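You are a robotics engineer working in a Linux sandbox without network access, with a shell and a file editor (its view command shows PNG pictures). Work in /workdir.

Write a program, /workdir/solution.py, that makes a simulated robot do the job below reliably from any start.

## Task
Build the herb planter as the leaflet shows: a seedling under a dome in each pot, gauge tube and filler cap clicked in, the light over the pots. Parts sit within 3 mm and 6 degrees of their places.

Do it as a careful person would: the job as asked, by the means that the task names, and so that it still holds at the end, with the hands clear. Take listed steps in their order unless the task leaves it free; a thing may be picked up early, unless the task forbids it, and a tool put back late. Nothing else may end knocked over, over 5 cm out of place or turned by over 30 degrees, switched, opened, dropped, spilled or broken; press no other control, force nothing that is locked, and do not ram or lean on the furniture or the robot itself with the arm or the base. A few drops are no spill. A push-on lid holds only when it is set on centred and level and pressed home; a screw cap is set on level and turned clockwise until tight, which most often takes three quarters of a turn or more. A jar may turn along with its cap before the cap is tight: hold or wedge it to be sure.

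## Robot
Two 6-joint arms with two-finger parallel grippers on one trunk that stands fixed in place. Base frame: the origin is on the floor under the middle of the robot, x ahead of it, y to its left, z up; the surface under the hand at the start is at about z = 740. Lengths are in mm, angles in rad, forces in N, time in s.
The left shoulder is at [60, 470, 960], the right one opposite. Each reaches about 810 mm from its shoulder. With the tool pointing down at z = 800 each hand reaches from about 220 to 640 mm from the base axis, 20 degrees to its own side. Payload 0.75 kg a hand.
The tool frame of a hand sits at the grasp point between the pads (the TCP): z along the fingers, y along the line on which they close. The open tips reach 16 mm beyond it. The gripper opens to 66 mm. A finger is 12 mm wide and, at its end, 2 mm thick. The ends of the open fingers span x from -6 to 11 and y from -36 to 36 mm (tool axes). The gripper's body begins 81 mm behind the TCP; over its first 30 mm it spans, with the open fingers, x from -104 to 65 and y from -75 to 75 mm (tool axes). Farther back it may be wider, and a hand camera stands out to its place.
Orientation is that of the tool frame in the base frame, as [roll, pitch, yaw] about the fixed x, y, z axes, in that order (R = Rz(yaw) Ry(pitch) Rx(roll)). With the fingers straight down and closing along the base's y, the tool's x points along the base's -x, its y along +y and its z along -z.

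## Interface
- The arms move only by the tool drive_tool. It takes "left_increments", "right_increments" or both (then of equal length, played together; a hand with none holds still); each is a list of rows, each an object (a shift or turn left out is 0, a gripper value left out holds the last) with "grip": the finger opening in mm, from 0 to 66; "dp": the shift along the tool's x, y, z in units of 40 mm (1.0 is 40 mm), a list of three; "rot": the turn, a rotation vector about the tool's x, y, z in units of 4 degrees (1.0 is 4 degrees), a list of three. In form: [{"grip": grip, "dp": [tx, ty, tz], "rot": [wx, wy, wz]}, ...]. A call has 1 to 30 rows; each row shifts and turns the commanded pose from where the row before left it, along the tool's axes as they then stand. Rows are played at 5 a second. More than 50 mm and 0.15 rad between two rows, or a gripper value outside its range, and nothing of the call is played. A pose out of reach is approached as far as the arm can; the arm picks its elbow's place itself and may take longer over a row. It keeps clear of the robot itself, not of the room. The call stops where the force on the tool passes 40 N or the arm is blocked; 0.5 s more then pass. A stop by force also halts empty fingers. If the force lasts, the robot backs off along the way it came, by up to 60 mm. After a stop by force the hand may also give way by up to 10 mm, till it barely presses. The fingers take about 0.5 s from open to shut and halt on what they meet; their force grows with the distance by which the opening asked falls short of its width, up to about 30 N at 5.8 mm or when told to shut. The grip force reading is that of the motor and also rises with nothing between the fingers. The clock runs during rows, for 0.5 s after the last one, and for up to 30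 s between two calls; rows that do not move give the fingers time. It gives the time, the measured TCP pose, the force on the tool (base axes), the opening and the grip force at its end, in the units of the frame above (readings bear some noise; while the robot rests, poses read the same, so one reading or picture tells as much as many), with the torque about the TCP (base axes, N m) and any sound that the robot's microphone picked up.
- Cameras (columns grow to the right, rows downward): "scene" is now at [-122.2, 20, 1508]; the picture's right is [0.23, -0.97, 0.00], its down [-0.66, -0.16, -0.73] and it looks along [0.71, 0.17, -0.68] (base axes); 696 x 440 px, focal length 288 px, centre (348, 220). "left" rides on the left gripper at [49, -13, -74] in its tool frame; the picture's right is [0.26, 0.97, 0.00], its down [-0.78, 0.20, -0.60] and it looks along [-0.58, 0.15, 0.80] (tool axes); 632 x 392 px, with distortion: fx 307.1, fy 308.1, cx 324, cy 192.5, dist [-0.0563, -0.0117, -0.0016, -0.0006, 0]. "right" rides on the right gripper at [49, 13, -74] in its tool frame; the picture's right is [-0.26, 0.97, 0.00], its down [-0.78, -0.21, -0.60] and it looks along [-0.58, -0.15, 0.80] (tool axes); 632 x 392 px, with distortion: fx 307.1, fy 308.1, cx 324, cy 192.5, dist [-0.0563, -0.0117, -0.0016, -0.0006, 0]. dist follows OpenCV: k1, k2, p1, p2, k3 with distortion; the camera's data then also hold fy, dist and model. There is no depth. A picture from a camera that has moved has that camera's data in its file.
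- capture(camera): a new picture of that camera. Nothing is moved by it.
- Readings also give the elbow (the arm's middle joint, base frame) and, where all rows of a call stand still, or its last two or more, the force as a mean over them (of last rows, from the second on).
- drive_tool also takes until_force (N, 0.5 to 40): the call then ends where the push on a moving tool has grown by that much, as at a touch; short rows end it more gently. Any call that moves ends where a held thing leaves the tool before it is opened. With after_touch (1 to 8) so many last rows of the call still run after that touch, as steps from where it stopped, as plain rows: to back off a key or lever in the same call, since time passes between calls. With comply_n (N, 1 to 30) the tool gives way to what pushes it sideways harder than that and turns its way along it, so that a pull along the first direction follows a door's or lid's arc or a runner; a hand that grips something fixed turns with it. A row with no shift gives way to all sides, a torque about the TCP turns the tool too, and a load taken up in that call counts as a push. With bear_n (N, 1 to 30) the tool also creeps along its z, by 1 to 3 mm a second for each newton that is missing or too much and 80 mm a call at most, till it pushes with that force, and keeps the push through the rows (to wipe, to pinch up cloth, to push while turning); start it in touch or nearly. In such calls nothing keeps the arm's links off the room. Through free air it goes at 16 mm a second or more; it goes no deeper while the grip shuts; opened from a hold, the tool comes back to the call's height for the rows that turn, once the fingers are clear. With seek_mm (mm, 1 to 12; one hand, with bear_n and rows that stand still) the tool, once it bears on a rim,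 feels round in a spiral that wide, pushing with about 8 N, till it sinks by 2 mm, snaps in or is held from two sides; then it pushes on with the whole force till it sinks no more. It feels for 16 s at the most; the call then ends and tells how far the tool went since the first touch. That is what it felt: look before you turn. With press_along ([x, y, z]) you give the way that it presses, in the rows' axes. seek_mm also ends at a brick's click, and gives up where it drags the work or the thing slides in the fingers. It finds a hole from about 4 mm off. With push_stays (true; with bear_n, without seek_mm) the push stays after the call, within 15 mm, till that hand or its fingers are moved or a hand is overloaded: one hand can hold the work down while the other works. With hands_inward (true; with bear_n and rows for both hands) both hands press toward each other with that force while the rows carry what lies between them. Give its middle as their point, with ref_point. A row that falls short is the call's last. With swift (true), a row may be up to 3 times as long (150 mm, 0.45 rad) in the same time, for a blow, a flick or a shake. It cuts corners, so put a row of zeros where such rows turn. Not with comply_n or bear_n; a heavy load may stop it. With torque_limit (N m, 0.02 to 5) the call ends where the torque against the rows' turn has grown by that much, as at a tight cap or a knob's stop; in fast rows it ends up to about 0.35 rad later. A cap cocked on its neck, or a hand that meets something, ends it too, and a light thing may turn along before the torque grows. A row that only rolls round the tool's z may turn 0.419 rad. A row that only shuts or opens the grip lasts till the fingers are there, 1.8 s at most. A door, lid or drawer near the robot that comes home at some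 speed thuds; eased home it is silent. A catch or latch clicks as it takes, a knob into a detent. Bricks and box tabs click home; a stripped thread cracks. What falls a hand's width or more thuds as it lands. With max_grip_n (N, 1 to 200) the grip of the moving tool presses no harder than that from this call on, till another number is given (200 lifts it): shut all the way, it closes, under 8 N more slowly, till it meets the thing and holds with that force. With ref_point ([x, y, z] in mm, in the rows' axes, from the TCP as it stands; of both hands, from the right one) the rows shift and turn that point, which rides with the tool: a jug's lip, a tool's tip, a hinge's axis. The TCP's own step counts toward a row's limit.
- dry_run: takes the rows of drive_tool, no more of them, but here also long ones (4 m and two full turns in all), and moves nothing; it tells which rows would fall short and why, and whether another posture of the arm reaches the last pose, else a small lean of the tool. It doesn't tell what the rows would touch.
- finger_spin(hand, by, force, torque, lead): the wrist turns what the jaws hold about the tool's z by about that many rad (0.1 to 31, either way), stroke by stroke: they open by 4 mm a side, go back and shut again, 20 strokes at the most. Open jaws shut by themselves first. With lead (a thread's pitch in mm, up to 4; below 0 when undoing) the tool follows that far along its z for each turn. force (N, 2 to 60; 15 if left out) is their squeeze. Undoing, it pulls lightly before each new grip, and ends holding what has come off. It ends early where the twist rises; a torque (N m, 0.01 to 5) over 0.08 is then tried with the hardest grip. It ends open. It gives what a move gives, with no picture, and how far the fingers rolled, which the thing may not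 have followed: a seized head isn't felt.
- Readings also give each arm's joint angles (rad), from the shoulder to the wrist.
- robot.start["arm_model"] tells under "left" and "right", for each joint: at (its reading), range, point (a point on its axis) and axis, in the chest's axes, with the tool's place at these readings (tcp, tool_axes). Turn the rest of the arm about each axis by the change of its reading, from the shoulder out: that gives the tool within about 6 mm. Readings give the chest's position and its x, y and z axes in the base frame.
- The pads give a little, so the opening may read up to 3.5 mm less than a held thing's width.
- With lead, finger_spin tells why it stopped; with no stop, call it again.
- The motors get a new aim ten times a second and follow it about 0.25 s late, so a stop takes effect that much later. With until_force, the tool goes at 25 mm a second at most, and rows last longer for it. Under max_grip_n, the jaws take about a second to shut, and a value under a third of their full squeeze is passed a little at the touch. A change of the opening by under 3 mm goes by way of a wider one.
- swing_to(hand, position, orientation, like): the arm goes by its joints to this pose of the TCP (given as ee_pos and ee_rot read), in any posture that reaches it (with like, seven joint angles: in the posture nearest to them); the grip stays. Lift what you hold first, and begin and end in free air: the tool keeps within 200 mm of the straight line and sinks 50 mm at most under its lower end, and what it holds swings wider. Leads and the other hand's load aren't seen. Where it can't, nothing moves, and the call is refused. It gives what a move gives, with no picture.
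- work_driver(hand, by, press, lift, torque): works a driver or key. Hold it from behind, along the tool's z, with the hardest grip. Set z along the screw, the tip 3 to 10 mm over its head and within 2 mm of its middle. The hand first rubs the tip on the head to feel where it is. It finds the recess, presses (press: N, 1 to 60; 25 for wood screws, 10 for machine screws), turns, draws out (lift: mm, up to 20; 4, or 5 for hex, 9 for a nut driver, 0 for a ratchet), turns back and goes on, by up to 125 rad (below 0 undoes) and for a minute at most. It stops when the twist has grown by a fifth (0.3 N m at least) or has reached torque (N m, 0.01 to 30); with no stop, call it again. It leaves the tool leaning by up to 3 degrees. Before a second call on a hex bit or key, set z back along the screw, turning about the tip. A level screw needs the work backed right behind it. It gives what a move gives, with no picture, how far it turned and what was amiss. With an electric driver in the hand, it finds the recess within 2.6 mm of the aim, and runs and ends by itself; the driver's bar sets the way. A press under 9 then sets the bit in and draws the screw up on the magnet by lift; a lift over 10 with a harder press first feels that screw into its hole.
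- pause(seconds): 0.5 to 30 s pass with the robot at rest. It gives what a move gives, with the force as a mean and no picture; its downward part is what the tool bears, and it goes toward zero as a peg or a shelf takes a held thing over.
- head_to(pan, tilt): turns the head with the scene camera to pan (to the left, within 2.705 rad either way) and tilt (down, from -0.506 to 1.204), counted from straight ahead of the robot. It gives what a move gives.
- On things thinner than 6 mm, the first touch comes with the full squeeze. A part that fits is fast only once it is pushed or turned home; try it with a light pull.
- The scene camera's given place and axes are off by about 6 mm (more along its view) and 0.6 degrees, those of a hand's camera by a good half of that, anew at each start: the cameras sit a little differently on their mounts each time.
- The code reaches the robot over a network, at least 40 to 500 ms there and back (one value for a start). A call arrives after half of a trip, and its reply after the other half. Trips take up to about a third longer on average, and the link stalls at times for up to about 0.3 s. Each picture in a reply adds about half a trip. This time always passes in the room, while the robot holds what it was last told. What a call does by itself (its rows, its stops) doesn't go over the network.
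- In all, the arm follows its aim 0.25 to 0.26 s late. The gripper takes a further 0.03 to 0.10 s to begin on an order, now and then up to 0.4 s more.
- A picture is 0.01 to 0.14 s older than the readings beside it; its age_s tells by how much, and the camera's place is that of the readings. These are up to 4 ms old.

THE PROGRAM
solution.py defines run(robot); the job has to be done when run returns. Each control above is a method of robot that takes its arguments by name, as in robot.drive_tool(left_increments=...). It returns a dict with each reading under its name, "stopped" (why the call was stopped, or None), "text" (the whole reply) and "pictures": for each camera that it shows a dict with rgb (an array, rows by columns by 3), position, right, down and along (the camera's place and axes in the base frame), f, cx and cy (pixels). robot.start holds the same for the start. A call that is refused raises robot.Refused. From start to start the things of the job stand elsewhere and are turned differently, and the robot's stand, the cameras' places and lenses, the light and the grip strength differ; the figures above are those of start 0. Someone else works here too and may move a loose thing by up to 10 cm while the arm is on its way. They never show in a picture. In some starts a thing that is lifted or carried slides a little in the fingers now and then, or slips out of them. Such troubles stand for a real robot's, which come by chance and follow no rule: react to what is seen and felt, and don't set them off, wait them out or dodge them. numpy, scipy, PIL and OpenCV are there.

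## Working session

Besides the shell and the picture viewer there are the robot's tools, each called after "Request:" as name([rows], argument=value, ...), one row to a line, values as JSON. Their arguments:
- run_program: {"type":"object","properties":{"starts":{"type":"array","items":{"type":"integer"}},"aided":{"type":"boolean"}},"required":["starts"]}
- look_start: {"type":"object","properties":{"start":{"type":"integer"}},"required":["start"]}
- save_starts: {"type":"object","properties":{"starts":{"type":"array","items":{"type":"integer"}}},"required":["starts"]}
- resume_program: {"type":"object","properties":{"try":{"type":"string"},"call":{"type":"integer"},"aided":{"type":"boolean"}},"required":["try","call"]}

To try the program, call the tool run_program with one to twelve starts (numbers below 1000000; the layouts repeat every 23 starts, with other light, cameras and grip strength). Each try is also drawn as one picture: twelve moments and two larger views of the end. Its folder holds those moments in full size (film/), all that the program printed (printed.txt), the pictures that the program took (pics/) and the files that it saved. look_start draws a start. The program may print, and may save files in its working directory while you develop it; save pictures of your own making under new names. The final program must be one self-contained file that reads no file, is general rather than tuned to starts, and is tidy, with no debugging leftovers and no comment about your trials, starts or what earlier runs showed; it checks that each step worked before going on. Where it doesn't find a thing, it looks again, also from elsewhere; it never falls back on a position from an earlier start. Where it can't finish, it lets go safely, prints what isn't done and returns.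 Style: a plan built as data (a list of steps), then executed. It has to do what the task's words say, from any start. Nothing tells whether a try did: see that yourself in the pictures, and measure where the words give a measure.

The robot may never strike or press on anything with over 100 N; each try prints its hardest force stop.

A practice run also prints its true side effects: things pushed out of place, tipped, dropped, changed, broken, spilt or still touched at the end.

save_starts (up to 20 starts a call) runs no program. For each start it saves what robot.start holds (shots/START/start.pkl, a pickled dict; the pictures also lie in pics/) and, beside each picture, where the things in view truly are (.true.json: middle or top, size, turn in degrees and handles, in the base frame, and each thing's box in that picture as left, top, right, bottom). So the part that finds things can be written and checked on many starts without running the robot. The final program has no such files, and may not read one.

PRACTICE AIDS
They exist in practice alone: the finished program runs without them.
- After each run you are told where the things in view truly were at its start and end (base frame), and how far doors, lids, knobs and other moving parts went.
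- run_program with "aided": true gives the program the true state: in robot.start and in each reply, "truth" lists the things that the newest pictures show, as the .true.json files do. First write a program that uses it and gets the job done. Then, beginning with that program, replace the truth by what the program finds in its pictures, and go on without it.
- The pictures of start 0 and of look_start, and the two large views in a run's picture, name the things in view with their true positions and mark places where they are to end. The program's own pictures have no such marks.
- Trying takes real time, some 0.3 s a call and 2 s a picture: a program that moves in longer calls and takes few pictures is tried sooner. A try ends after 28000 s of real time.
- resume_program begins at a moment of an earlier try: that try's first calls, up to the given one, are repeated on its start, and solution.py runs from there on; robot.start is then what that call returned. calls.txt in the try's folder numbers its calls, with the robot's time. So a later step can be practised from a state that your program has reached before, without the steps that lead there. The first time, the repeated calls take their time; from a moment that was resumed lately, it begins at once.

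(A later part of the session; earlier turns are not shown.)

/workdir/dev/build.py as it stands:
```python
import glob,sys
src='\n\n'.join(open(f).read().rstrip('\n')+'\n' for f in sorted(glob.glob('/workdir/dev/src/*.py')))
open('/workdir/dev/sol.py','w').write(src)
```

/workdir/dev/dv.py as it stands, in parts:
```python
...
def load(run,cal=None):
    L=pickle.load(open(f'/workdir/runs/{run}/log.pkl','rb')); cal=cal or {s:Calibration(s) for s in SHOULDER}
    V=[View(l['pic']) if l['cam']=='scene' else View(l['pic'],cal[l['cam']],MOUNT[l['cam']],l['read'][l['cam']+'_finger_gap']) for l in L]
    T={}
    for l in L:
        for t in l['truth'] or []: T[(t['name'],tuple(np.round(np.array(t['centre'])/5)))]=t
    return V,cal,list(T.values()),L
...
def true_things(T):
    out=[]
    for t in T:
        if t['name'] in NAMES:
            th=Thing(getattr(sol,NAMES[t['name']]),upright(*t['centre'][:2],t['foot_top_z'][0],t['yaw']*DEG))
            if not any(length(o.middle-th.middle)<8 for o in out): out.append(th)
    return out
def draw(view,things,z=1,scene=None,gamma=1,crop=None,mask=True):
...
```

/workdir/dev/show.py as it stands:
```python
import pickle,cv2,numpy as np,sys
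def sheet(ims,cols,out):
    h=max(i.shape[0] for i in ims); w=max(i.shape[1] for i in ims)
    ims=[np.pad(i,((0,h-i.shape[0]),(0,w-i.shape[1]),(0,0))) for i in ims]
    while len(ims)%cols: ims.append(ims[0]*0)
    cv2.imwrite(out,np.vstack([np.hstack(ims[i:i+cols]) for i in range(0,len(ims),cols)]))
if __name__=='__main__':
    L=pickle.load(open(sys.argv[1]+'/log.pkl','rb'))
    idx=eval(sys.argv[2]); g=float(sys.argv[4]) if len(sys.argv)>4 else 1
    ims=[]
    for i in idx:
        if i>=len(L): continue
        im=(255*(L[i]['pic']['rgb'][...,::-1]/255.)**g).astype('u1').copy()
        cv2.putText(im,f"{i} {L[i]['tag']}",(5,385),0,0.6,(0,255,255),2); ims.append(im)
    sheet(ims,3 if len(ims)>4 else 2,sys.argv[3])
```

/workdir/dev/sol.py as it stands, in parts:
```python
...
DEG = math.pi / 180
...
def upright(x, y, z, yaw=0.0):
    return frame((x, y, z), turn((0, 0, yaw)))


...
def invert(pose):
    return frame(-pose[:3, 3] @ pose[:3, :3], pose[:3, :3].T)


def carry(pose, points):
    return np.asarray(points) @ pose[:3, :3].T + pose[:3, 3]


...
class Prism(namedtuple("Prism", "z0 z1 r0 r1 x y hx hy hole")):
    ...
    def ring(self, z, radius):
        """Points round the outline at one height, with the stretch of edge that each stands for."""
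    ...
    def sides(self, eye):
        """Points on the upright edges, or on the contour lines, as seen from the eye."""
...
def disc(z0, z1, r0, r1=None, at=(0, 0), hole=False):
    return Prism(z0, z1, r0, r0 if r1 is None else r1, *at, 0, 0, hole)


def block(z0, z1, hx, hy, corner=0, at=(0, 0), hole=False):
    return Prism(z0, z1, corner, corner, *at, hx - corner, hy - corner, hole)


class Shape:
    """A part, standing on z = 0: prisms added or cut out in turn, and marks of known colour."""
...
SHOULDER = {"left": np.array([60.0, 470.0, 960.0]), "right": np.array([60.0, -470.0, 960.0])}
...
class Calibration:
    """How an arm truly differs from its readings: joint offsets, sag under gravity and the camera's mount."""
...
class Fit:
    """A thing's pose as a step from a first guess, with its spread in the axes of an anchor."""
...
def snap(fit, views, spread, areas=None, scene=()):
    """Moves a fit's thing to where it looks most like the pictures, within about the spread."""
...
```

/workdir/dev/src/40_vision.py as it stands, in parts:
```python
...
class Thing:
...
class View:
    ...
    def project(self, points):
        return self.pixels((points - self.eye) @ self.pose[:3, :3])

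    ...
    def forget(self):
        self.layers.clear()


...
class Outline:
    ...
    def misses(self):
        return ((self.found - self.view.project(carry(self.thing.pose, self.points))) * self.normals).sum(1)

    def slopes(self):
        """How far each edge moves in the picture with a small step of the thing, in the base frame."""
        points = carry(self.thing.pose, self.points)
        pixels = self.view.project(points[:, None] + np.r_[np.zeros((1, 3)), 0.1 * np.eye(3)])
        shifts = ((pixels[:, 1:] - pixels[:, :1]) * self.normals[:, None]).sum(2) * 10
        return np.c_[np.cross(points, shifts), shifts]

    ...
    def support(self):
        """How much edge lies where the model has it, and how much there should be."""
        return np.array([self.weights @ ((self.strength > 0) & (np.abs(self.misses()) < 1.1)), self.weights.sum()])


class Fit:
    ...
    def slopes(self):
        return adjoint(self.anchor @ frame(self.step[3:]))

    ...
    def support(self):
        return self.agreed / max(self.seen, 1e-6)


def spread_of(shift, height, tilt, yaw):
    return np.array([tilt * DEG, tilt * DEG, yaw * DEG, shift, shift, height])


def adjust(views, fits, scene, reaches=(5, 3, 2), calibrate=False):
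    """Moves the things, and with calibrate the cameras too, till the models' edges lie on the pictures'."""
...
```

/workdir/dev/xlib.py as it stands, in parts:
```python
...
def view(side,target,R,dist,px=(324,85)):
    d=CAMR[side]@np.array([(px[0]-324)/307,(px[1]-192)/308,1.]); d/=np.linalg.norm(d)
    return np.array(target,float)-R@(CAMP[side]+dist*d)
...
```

View /tmp/a.png

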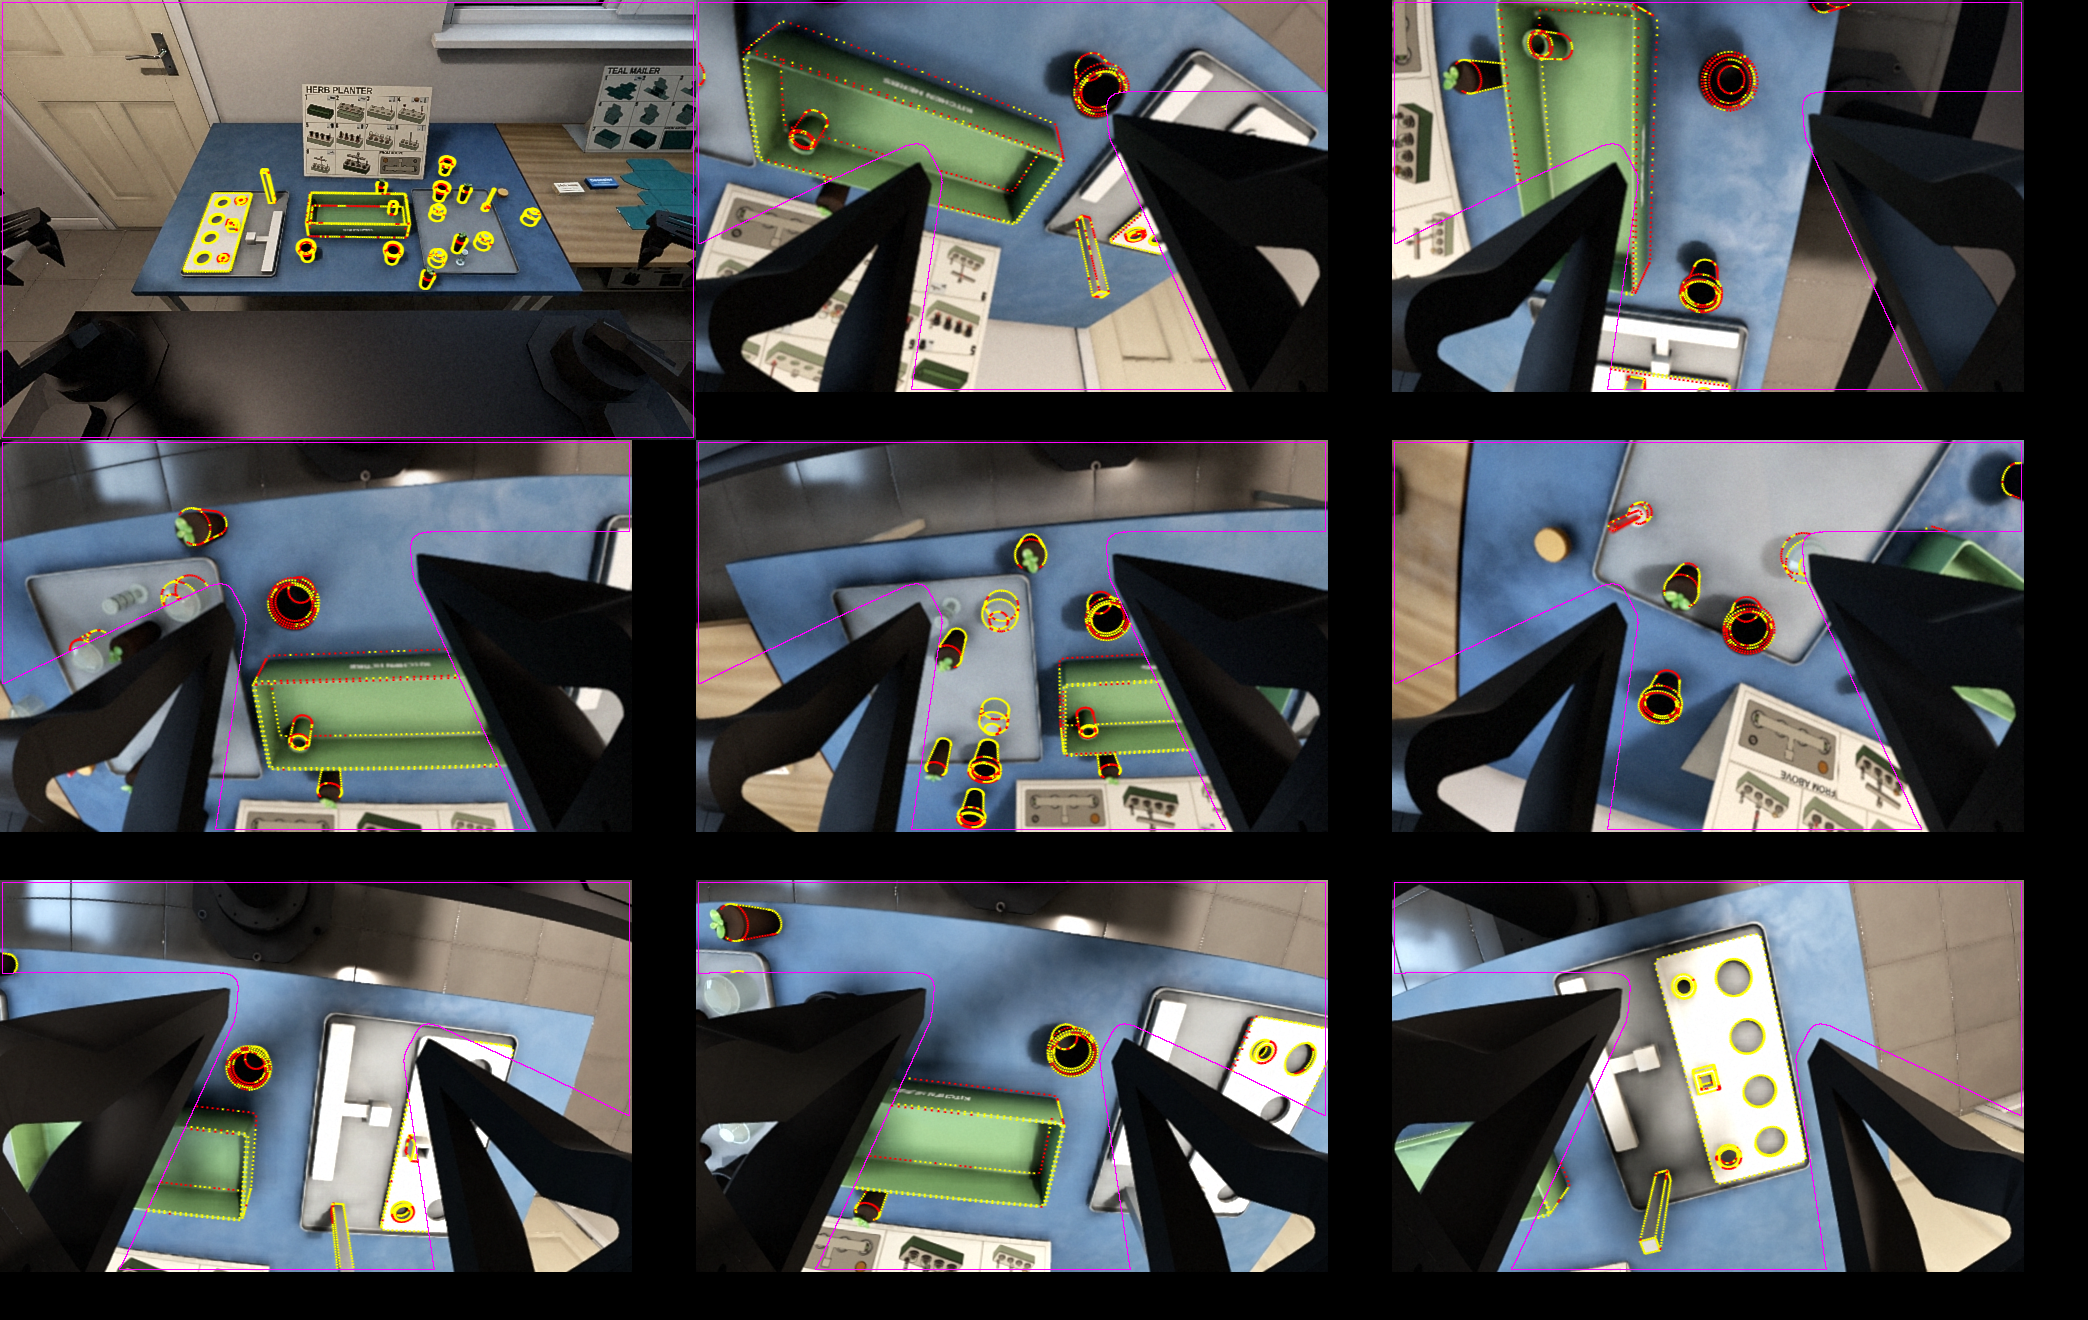

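```bash
cd /workdir/dev; cat > dims.py <<'E'
from dv import *
def onz(v,uv,z):
    from scipy.optimize import least_squares
    return np.r_[least_squares(lambda p:v.project(np.r_[p,z])-uv,v.eye[:2]+v.pose[:2,2]*200).x,z]
def raw(shape,eye):
    parts=[p.ring(z,r) for p in shape.drawn for z,r in ((p.z0,p.r0),(p.z1,p.r1))]+[s for p in shape.drawn for s in p.sides(eye)]+[disc(0,1,r).ring(z,r) for z,r in getattr(shape,'lines',())]
    return np.vstack([p[0] for p in parts])
def fitdims(make,par,views,things,scene,spread,rounds=(3,2,2,2,2),fixed=(),sig=2.,pairs=None):
    """pairs: list of (views,things,scene)"""
    from scipy.spatial import cKDTree
    keys=[k for k in par if k not in fixed]; par=dict(par); p0=dict(par); groups=pairs or [(views,things,scene)]
    groups=[(V,[Fit(t,spread) for t in ts],S) for V,ts,S in groups]
    for reach in rounds:
        shape=make(**par); alts=[make(**{**par,k:par[k]+.02}) for k in keys]
        A=np.eye(len(keys))/sig**2; b=-np.array([par[k]-p0[k] for k in keys])/sig**2; sup=np.zeros(2)
        for V,F,S in groups:
          for f in F:
            f.thing.shape=shape
          for f in F:
            O=adjust(V,[f],S,(reach,)); n=len(keys); H=np.zeros((n+6,n+6)); g=np.zeros(n+6); H[n:,n:]=np.diag(f.spread**-2.); g[n:]=-f.step*f.spread**-2.
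            for _,o in O:
                eye=carry(invert(f.thing.pose),o.view.eye); sl=o.slopes(); cols=[]; R0=raw(shape,eye); idx=cKDTree(R0).query(o.points)[1]
                for a in alts:
                    R1=raw(a,eye); d=(R1[idx] if len(R1)==len(R0) else R1[cKDTree(R1).query(o.points)[1]])-o.points; d[np.linalg.norm(d,axis=1)>.1]=0
                    cols.append(((d@f.thing.pose[:3,:3].T)*sl[:,3:]).sum(1)/.02)
                J=np.c_[np.array(cols).T,sl@f.slopes()]; m=o.misses(); sc=.4*reach; w=o.weights*o.strength/(1+(m/sc)**2)**2/sc**2
                H+=J.T@(w[:,None]*J); g+=J.T@(w*m); sup+=o.support()
            K=H[:n,n:]@np.linalg.inv(H[n:,n:]); A+=H[:n,:n]-K@H[n:,:n]; b+=g[:n]-K@g[n:]
        d=np.linalg.solve(A,b)
        for k,x in zip(keys,d): par[k]+=1.3*x
    sd=np.sqrt(np.diag(np.linalg.inv(A))); shape=make(**par)
    for V,F,S in groups:
        for f in F: f.thing.shape=shape
    print(shape.name,' '.join(f'{k}={par[k]:.2f}({s:.2f})' for k,s in zip(keys,sd)),'support %.2f'%(sup[0]/sup[1]))
    return par
def closeups():
    V0,cal,T,L=load('011_start23'); S=true_things(T)
    out={}
    for run,side,dq in (('007_start0','right',[0.29,-0.81,0.92,-0.6,-1.42,0.83]),('006_start0','left',[-1.2,-0.58,0.57,2.98,-0.48,1.71])):
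        cal={s:Calibration(s) for s in SHOULDER}; cal[side].values[:6]=np.array(dq)*DEG
        if side=='left': cal[side].values[12:]=(3,-3.4,-7.9)
        V,cal,_,L=load(run,cal); out[side]=V
        if side=='right': V=V[:14]
        F=[Fit(t,spread_of(.4,.2,.05,.4)) for t in S]
        adjust(V,F,S,(16,12,10,7,5,3),True)
        for v in V: v.forget()
        adjust(V,F,S,(4,3,2,2),True)
        print(cal[side].values[:12]/DEG,cal[side].values[12:],[(f.thing.shape.name,round(float(f.support),2)) for f in F if f.seen>20])
    return out,S
if __name__=='__main__':
    V,S=closeups(); R=V['right']
    for v in R+V['left']: v.forget()
    pickle.dump((V,[(t.shape.name,t.pose) for t in S]),open('/tmp/close.pkl','wb'))
    print(onz(R[4],(302,75),744+8),onz(R[10],(332,69),758),[onz(V['left'][14],u,770) for u in((339,100),(400,122),(386,174),(328,151))])
    C=[(0,(376,-125,766)),(1,(376,-125,766)),(2,(368,-250,765)),(3,(368,-250,765)),(2,(407,-316,775)),(6,(295,-207,775)),(11,(568,-444,788)),(12,(558,-144,770))]
    sheet([draw(R[i],S,2.6,crop=(p,90),gamma=.7) for i,p in C],4,'/tmp/a.png')
E
python3 dims.py
```

```text
[ 0.28 -0.15  0.23 -0.78 -0.92  1.09  0.3  -0.21 -0.25 -0.29 -0.1  -0.02] [ 0.14 -3.66 -2.08] [('trough', 0.74), ('deck', 0.76), ('pot', 0.62), ('seedling', 0.47), ('dome', 0.76), ('pot', 0.7), ('seedling', 0.28), ('dome', 0.6), ('pot', 0.78), ('seedling', 0.33), ('dome', 0.69), ('pot', 0.7), ('seedling', 0.49), ('dome', 0.78), ('float', 0.59), ('post', 0.94)]
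[-1.07 -0.59  0.65  2.78 -0.53  1.75  0.2  -0.27 -0.02 -0.05 -0.08 -0.09] [-2.52  1.41 -8.2 ] [('trough', 0.75), ('deck', 0.84), ('pot', 0.92), ('pot', 0.84), ('seedling', 0.85), ('dome', 0.87), ('seedling', 0.83), ('post', 0.92)]
[ 354.84 -313.12  752.  ] [ 631.07 -514.89  758.  ] [array([425.26, 266.78, 770.  ]), array([425.3 , 295.11, 770.  ]), array([449.1 , 298.44, 770.  ]), array([447.41, 269.51, 770.  ])]
```

View /tmp/a.png

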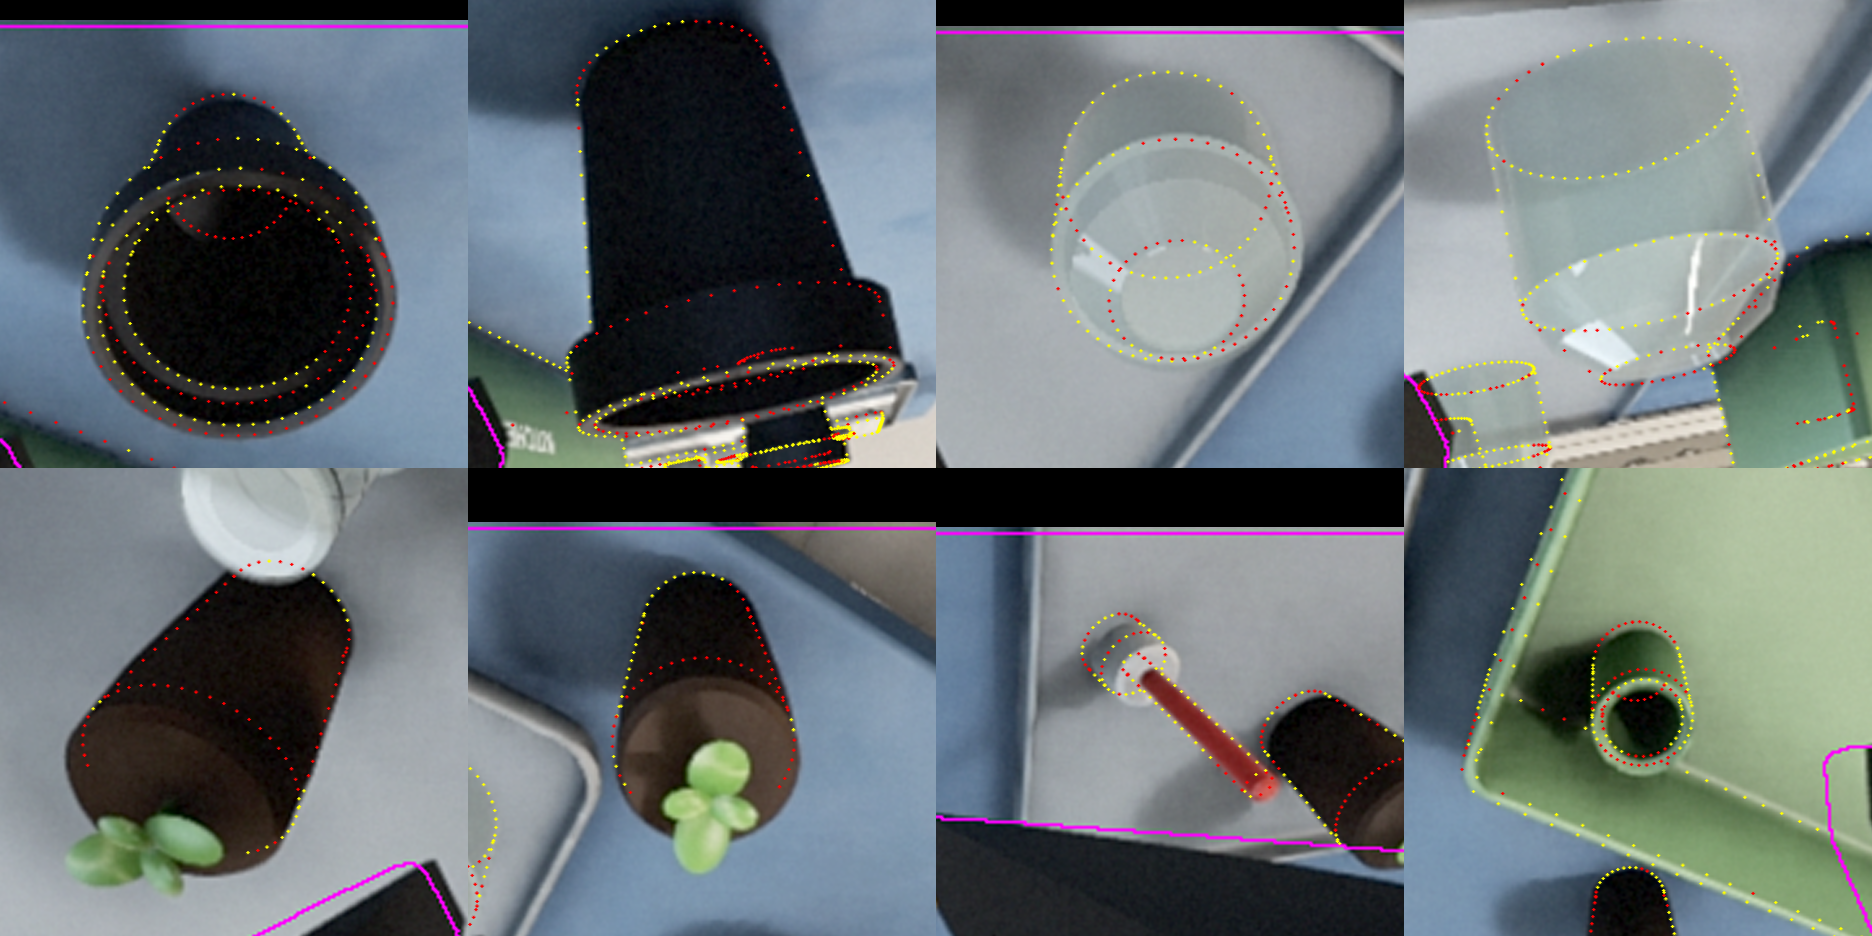

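```bash
cd /workdir/dev; cat > t2.py <<'E'
from dims import *
V,S=pickle.load(open('/tmp/close.pkl','rb')); S=[Thing(getattr(sol,n.upper()),p) for n,p in S]
R=V['right'][:14]; Lf=V['left']; VS=R+Lf
S+=[Thing(TUBE,upright(355,-313,744)),Thing(CAP,upright(631,-515,740))]
def mk(name,f,**kw):
    def make(**p):
        P=f(**p); ln=()
        if isinstance(P,tuple): P,ln=P
        s=Shape(name,P,lines=ln,**kw); s.lines=ln; return s
    return make
M={'pot':(mk('pot',lambda r0,r1,z1,R,H,ri,zi,rj:[disc(0,z1,r0,r1),disc(z1,H,R),disc(2,zi,13.5,rj,hole=True),disc(zi,H,ri,hole=True)]),dict(r0=15.5,r1=20.6,z1=43,R=24.5,H=53,ri=22,zi=47,rj=18.6)),
'seedling':(mk('seedling',lambda r0,r1,z1,r2,z2:[disc(0,z1,r0,r1),disc(z1,z2,r1,r2)],hidden=[disc(63,71,9)]),dict(r0=12,r1=16,z1=55,r2=12,z2=57)),
'dome':(mk('dome',lambda r0,r1,z1,r2,H:[disc(0,z1,r0,r1),disc(z1,H,r1,r2)],clear=True),dict(r0=21,r1=21,z1=30,r2=10,H=43)),
'float':(mk('float',lambda r0,z1,r2,H:[disc(0,z1,r0),disc(z1,H,r2)]),dict(r0=9,z1=22,r2=3,H=88)),
'trough':(mk('trough',lambda hx,hy,H,c,w,zf,rw,ri,zw:[block(0,H,hx,hy,c),block(zf,H,hx-w,hy-w,c-w,hole=True),disc(zf,zw,rw,at=GAUGE),disc(zf,zw,ri,at=GAUGE,hole=True)]),dict(hx=150,hy=64,H=60,c=8,w=3,zf=3,rw=12.5,ri=10,zw=43)),
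'deck':(mk('deck',lambda hx,hy,c,t,rh,go,gi,gz,fo,fi,fz,so,si,sz:[block(14-t,14,hx,hy,c),*(disc(14-t,14,rh,at=a,hole=True) for a in HOLES),disc(14,gz,go,at=GAUGE),disc(14-t,gz,gi,at=GAUGE,hole=True),disc(14,fz,fo,at=FILLER),disc(14-t,fz,fi,at=FILLER,hole=True),block(14,sz,so,so,at=SOCKET),block(14,sz,si,si,at=SOCKET,hole=True)]),dict(hx=150,hy=64,c=8,t=4,rh=21.25,go=13.5,gi=9.45,gz=20,fo=16,fi=12.9,fz=20,so=13,si=8.3,sz=38)),
'post':(mk('post',lambda h,H:[block(0,H,h,h)]),dict(h=8,H=130)),
'cap':(mk('cap',lambda r0,z1,r1,H:[disc(0,z1,r0),disc(z1,H,r1)]),dict(r0=12.6,z1=8,r1=17.5,H=18)),
'tube':(mk('tube',lambda r0,z0,rf,z1,r1,H,a,b,c:([disc(0,z0,r0),disc(z0,z1,rf),disc(z1,H,r1)],[(a,r1),(b,r1),(c,r1)]),clear=True),dict(r0=9.2,z0=7,rf=14,z1=10,r1=9.5,H=60,a=28,b=40,c=52)),
}
if __name__=='__main__':
  for rep in range(2):
    for k,(make,par) in M.items():
        ts=[t for t in S if t.shape.name==k]
        M[k]=(make,fitdims(make,par,VS,ts,S,spread_of(2,.1,.02,1),rounds=(4,3,3,2,2) if rep==0 else (2,2,2)))
    F=[Fit(t,spread_of(.4,.2,.05,.4)) for t in S]; adjust(VS,F,S,(3,2,2),True)
    for v in VS: v.forget()
  print([ (v.calibration.values[:12]/DEG,v.calibration.values[12:]) for v in (R[0],Lf[0])])
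  t=S[-2].middle;c=S[-1].middle
  C=[(0,(376,-125,766)),(3,(368,-250,765)),(2,(407,-316,775)),(11,(568,-444,788)),(3,t),(5,t),(6,t),(5,c)]
  sheet([draw(R[i],S,2.6*(2 if p is c else 1),crop=(p,90/(2 if p is c else 1)),gamma=.7) for i,p in C],4,'/tmp/a.png')
  for v in VS: v.forget()
  pickle.dump((V,[(t.shape.name,t.pose) for t in S]),open('/tmp/close2.pkl','wb'))
E
time python3 t2.py
```

```text
pot r0=15.11(0.07) r1=20.98(0.12) z1=42.70(0.11) R=24.75(0.04) H=53.00(0.07) ri=21.87(0.04) zi=46.01(0.09) rj=18.80(0.05) support 0.74
seedling r0=13.32(0.05) r1=16.36(0.04) z1=56.16(0.09) r2=12.62(0.08) z2=56.56(0.09) support 0.58
dome r0=20.80(0.04) r1=21.59(0.04) z1=30.13(0.05) r2=9.72(0.06) H=42.70(0.07) support 0.80
float r0=8.64(0.11) z1=22.96(0.42) r2=2.72(0.08) H=88.31(0.45) support 0.79
trough hx=149.62(0.07) hy=63.89(0.05) H=59.66(0.07) c=7.48(0.29) w=2.74(0.06) zf=4.79(0.13) rw=12.33(0.09) ri=9.28(0.12) zw=42.55(0.17) support 0.83
deck hx=149.93(0.04) hy=63.96(0.02) c=9.02(0.26) t=4.67(0.04) rh=21.23(0.02) go=12.76(0.03) gi=9.35(0.03) gz=20.35(0.06) fo=16.28(0.03) fi=12.84(0.03) fz=20.29(0.06) so=12.74(0.02) si=8.31(0.03) sz=39.04(0.05) support 0.90
post h=8.01(0.02) H=130.02(0.13) support 0.92
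cap r0=11.53(0.47) z1=7.98(0.33) r1=16.87(0.10) H=18.50(0.27) support 0.74
tube r0=8.89(0.07) z0=6.98(0.12) rf=13.88(0.07) z1=10.36(0.11) r1=9.46(0.04) H=60.05(0.13) a=27.98(0.17) b=39.75(0.15) c=51.46(0.19) support 0.40
pot r0=15.16(0.07) r1=20.96(0.12) z1=42.55(0.09) R=24.79(0.03) H=52.83(0.06) ri=21.83(0.04) zi=45.77(0.09) rj=18.83(0.05) support 0.75
seedling r0=13.42(0.05) r1=16.28(0.04) z1=56.30(0.08) r2=12.76(0.08) z2=56.45(0.09) support 0.64
dome r0=20.69(0.04) r1=21.63(0.03) z1=30.10(0.05) r2=9.63(0.06) H=42.59(0.06) support 0.82
float r0=8.66(0.09) z1=23.42(0.30) r2=2.73(0.07) H=89.02(0.39) support 0.84
trough hx=149.58(0.06) hy=63.87(0.05) H=59.38(0.07) c=7.45(0.29) w=2.68(0.06) zf=4.52(0.12) rw=12.28(0.09) ri=9.31(0.11) zw=42.10(0.16) support 0.84
deck hx=149.88(0.04) hy=63.97(0.02) c=9.01(0.25) t=4.70(0.04) rh=21.23(0.02) go=12.76(0.03) gi=9.35(0.03) gz=20.34(0.06) fo=16.29(0.03) fi=12.83(0.03) fz=20.28(0.06) so=12.72(0.02) si=8.32(0.04) sz=39.12(0.05) support 0.90
post h=8.01(0.02) H=129.94(0.13) support 0.93
cap r0=11.37(0.45) z1=7.89(0.32) r1=16.86(0.09) H=18.35(0.26) support 0.77
tube r0=8.79(0.07) z0=6.93(0.12) rf=13.89(0.07) z1=10.44(0.11) r1=9.44(0.04) H=60.08(0.13) a=27.87(0.17) b=39.68(0.16) c=51.21(0.18) support 0.40
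[(array([ 0.33, -0.15,  0.19, -0.75, -0.97,  1.  ,  0.29, -0.16, -0.12, -0.23, -0.08,  0.03]), array([-1.01, -3.87, -1.49])), (array([-1.09, -0.5 ,  0.61,  2.82, -0.54,  1.74,  0.18, -0.24, -0.01, -0.06, -0.07, -0.07]), array([-2.65,  1.41, -8.29]))]
real	0m51.377s
user	0m50.:00s
sys	0m0.224s
```

View /tmp/a.png

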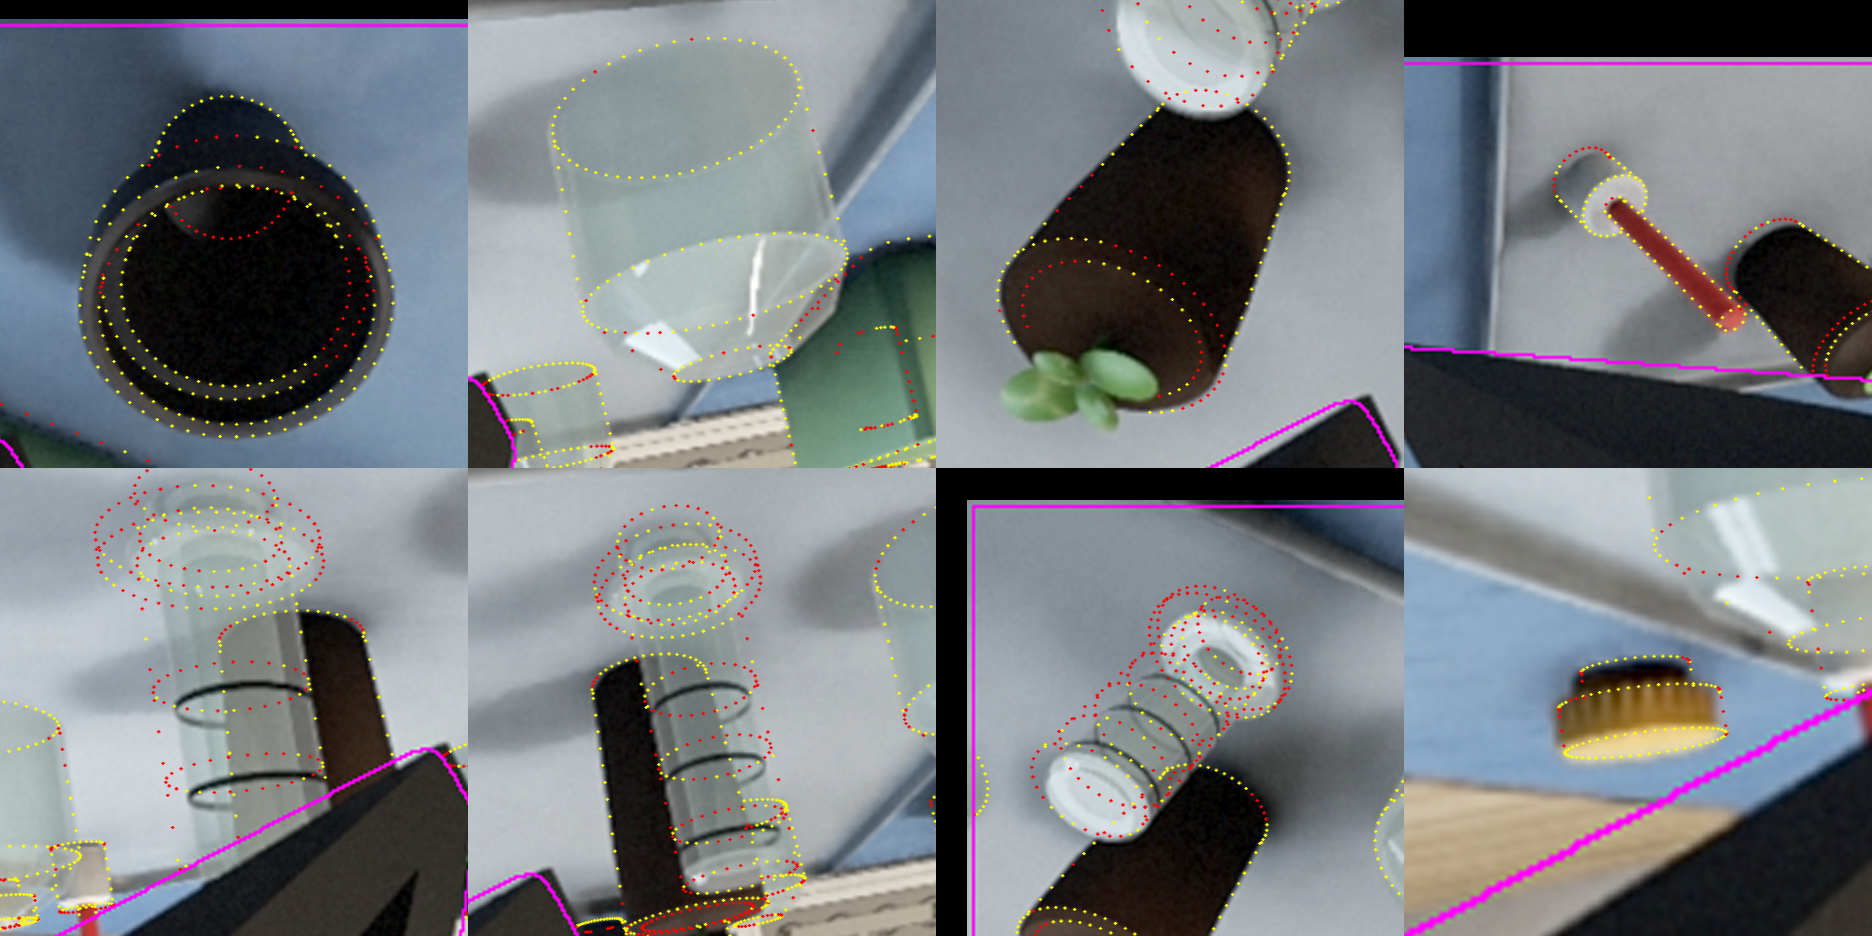

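```bash
cd /workdir/dev; cat > t3.py <<'E'
from t2 import *
V,S=pickle.load(open('/tmp/close2.pkl','rb')); S=[Thing(getattr(sol,n.upper()),p) for n,p in S]
R=V['right'][:14]
make=M['tube'][0]; par=dict(r0=8.7,z0=7,rf=12,z1=9.5,r1=8.5,H=60,a=28,b=40,c=52)
t=S[-2]; t.shape=make(**par); t.pose=upright(356,-311.5,744)
f=Fit(t,spread_of(3,0,0,0)+1e-3); print(snap(f,R[2:7],spread_of(3,0,0,0)),t.middle)
par=fitdims(make,par,R[2:7],[t],S,spread_of(2,.1,.02,1),rounds=(6,5,4,3,3,2,2,2,2),sig=3); print(t.middle)
ims=[draw(R[i],[t],2.6,crop=(t.middle,90),gamma=1.5,mask=False) for i in (3,5,6,4)]
Vs,cal,T,L=load('011_start24')
m=np.mean([v.rgb for v in Vs[1:11]],0); m=(255*(m/255)**.6).astype('u1')[...,::-1]
ims2=cv2.resize(m[80:320,100:632],None,fx=3.5,fy=3.5,interpolation=cv2.INTER_CUBIC)
sheet([np.hstack(ims),ims2],1,'/tmp/a.png')
im=cv2.imread('/tmp/a.png'); cv2.imwrite('/tmp/a.png',np.vstack([im[:468],im[840:]]))
E
python3 t3.py
```

```text
0.402123562788685 [ 359.22 -312.65  774.  ]
tube r0=8.91(0.07) z0=7.62(0.10) rf=11.93(0.04) z1=10.09(0.09) r1=8.51(0.03) H=59.03(0.12) a=29.13(0.10) b=41.09(0.10) c=53.01(0.11) support 0.71
[ 358.6  -312.74  773.5 ]
```

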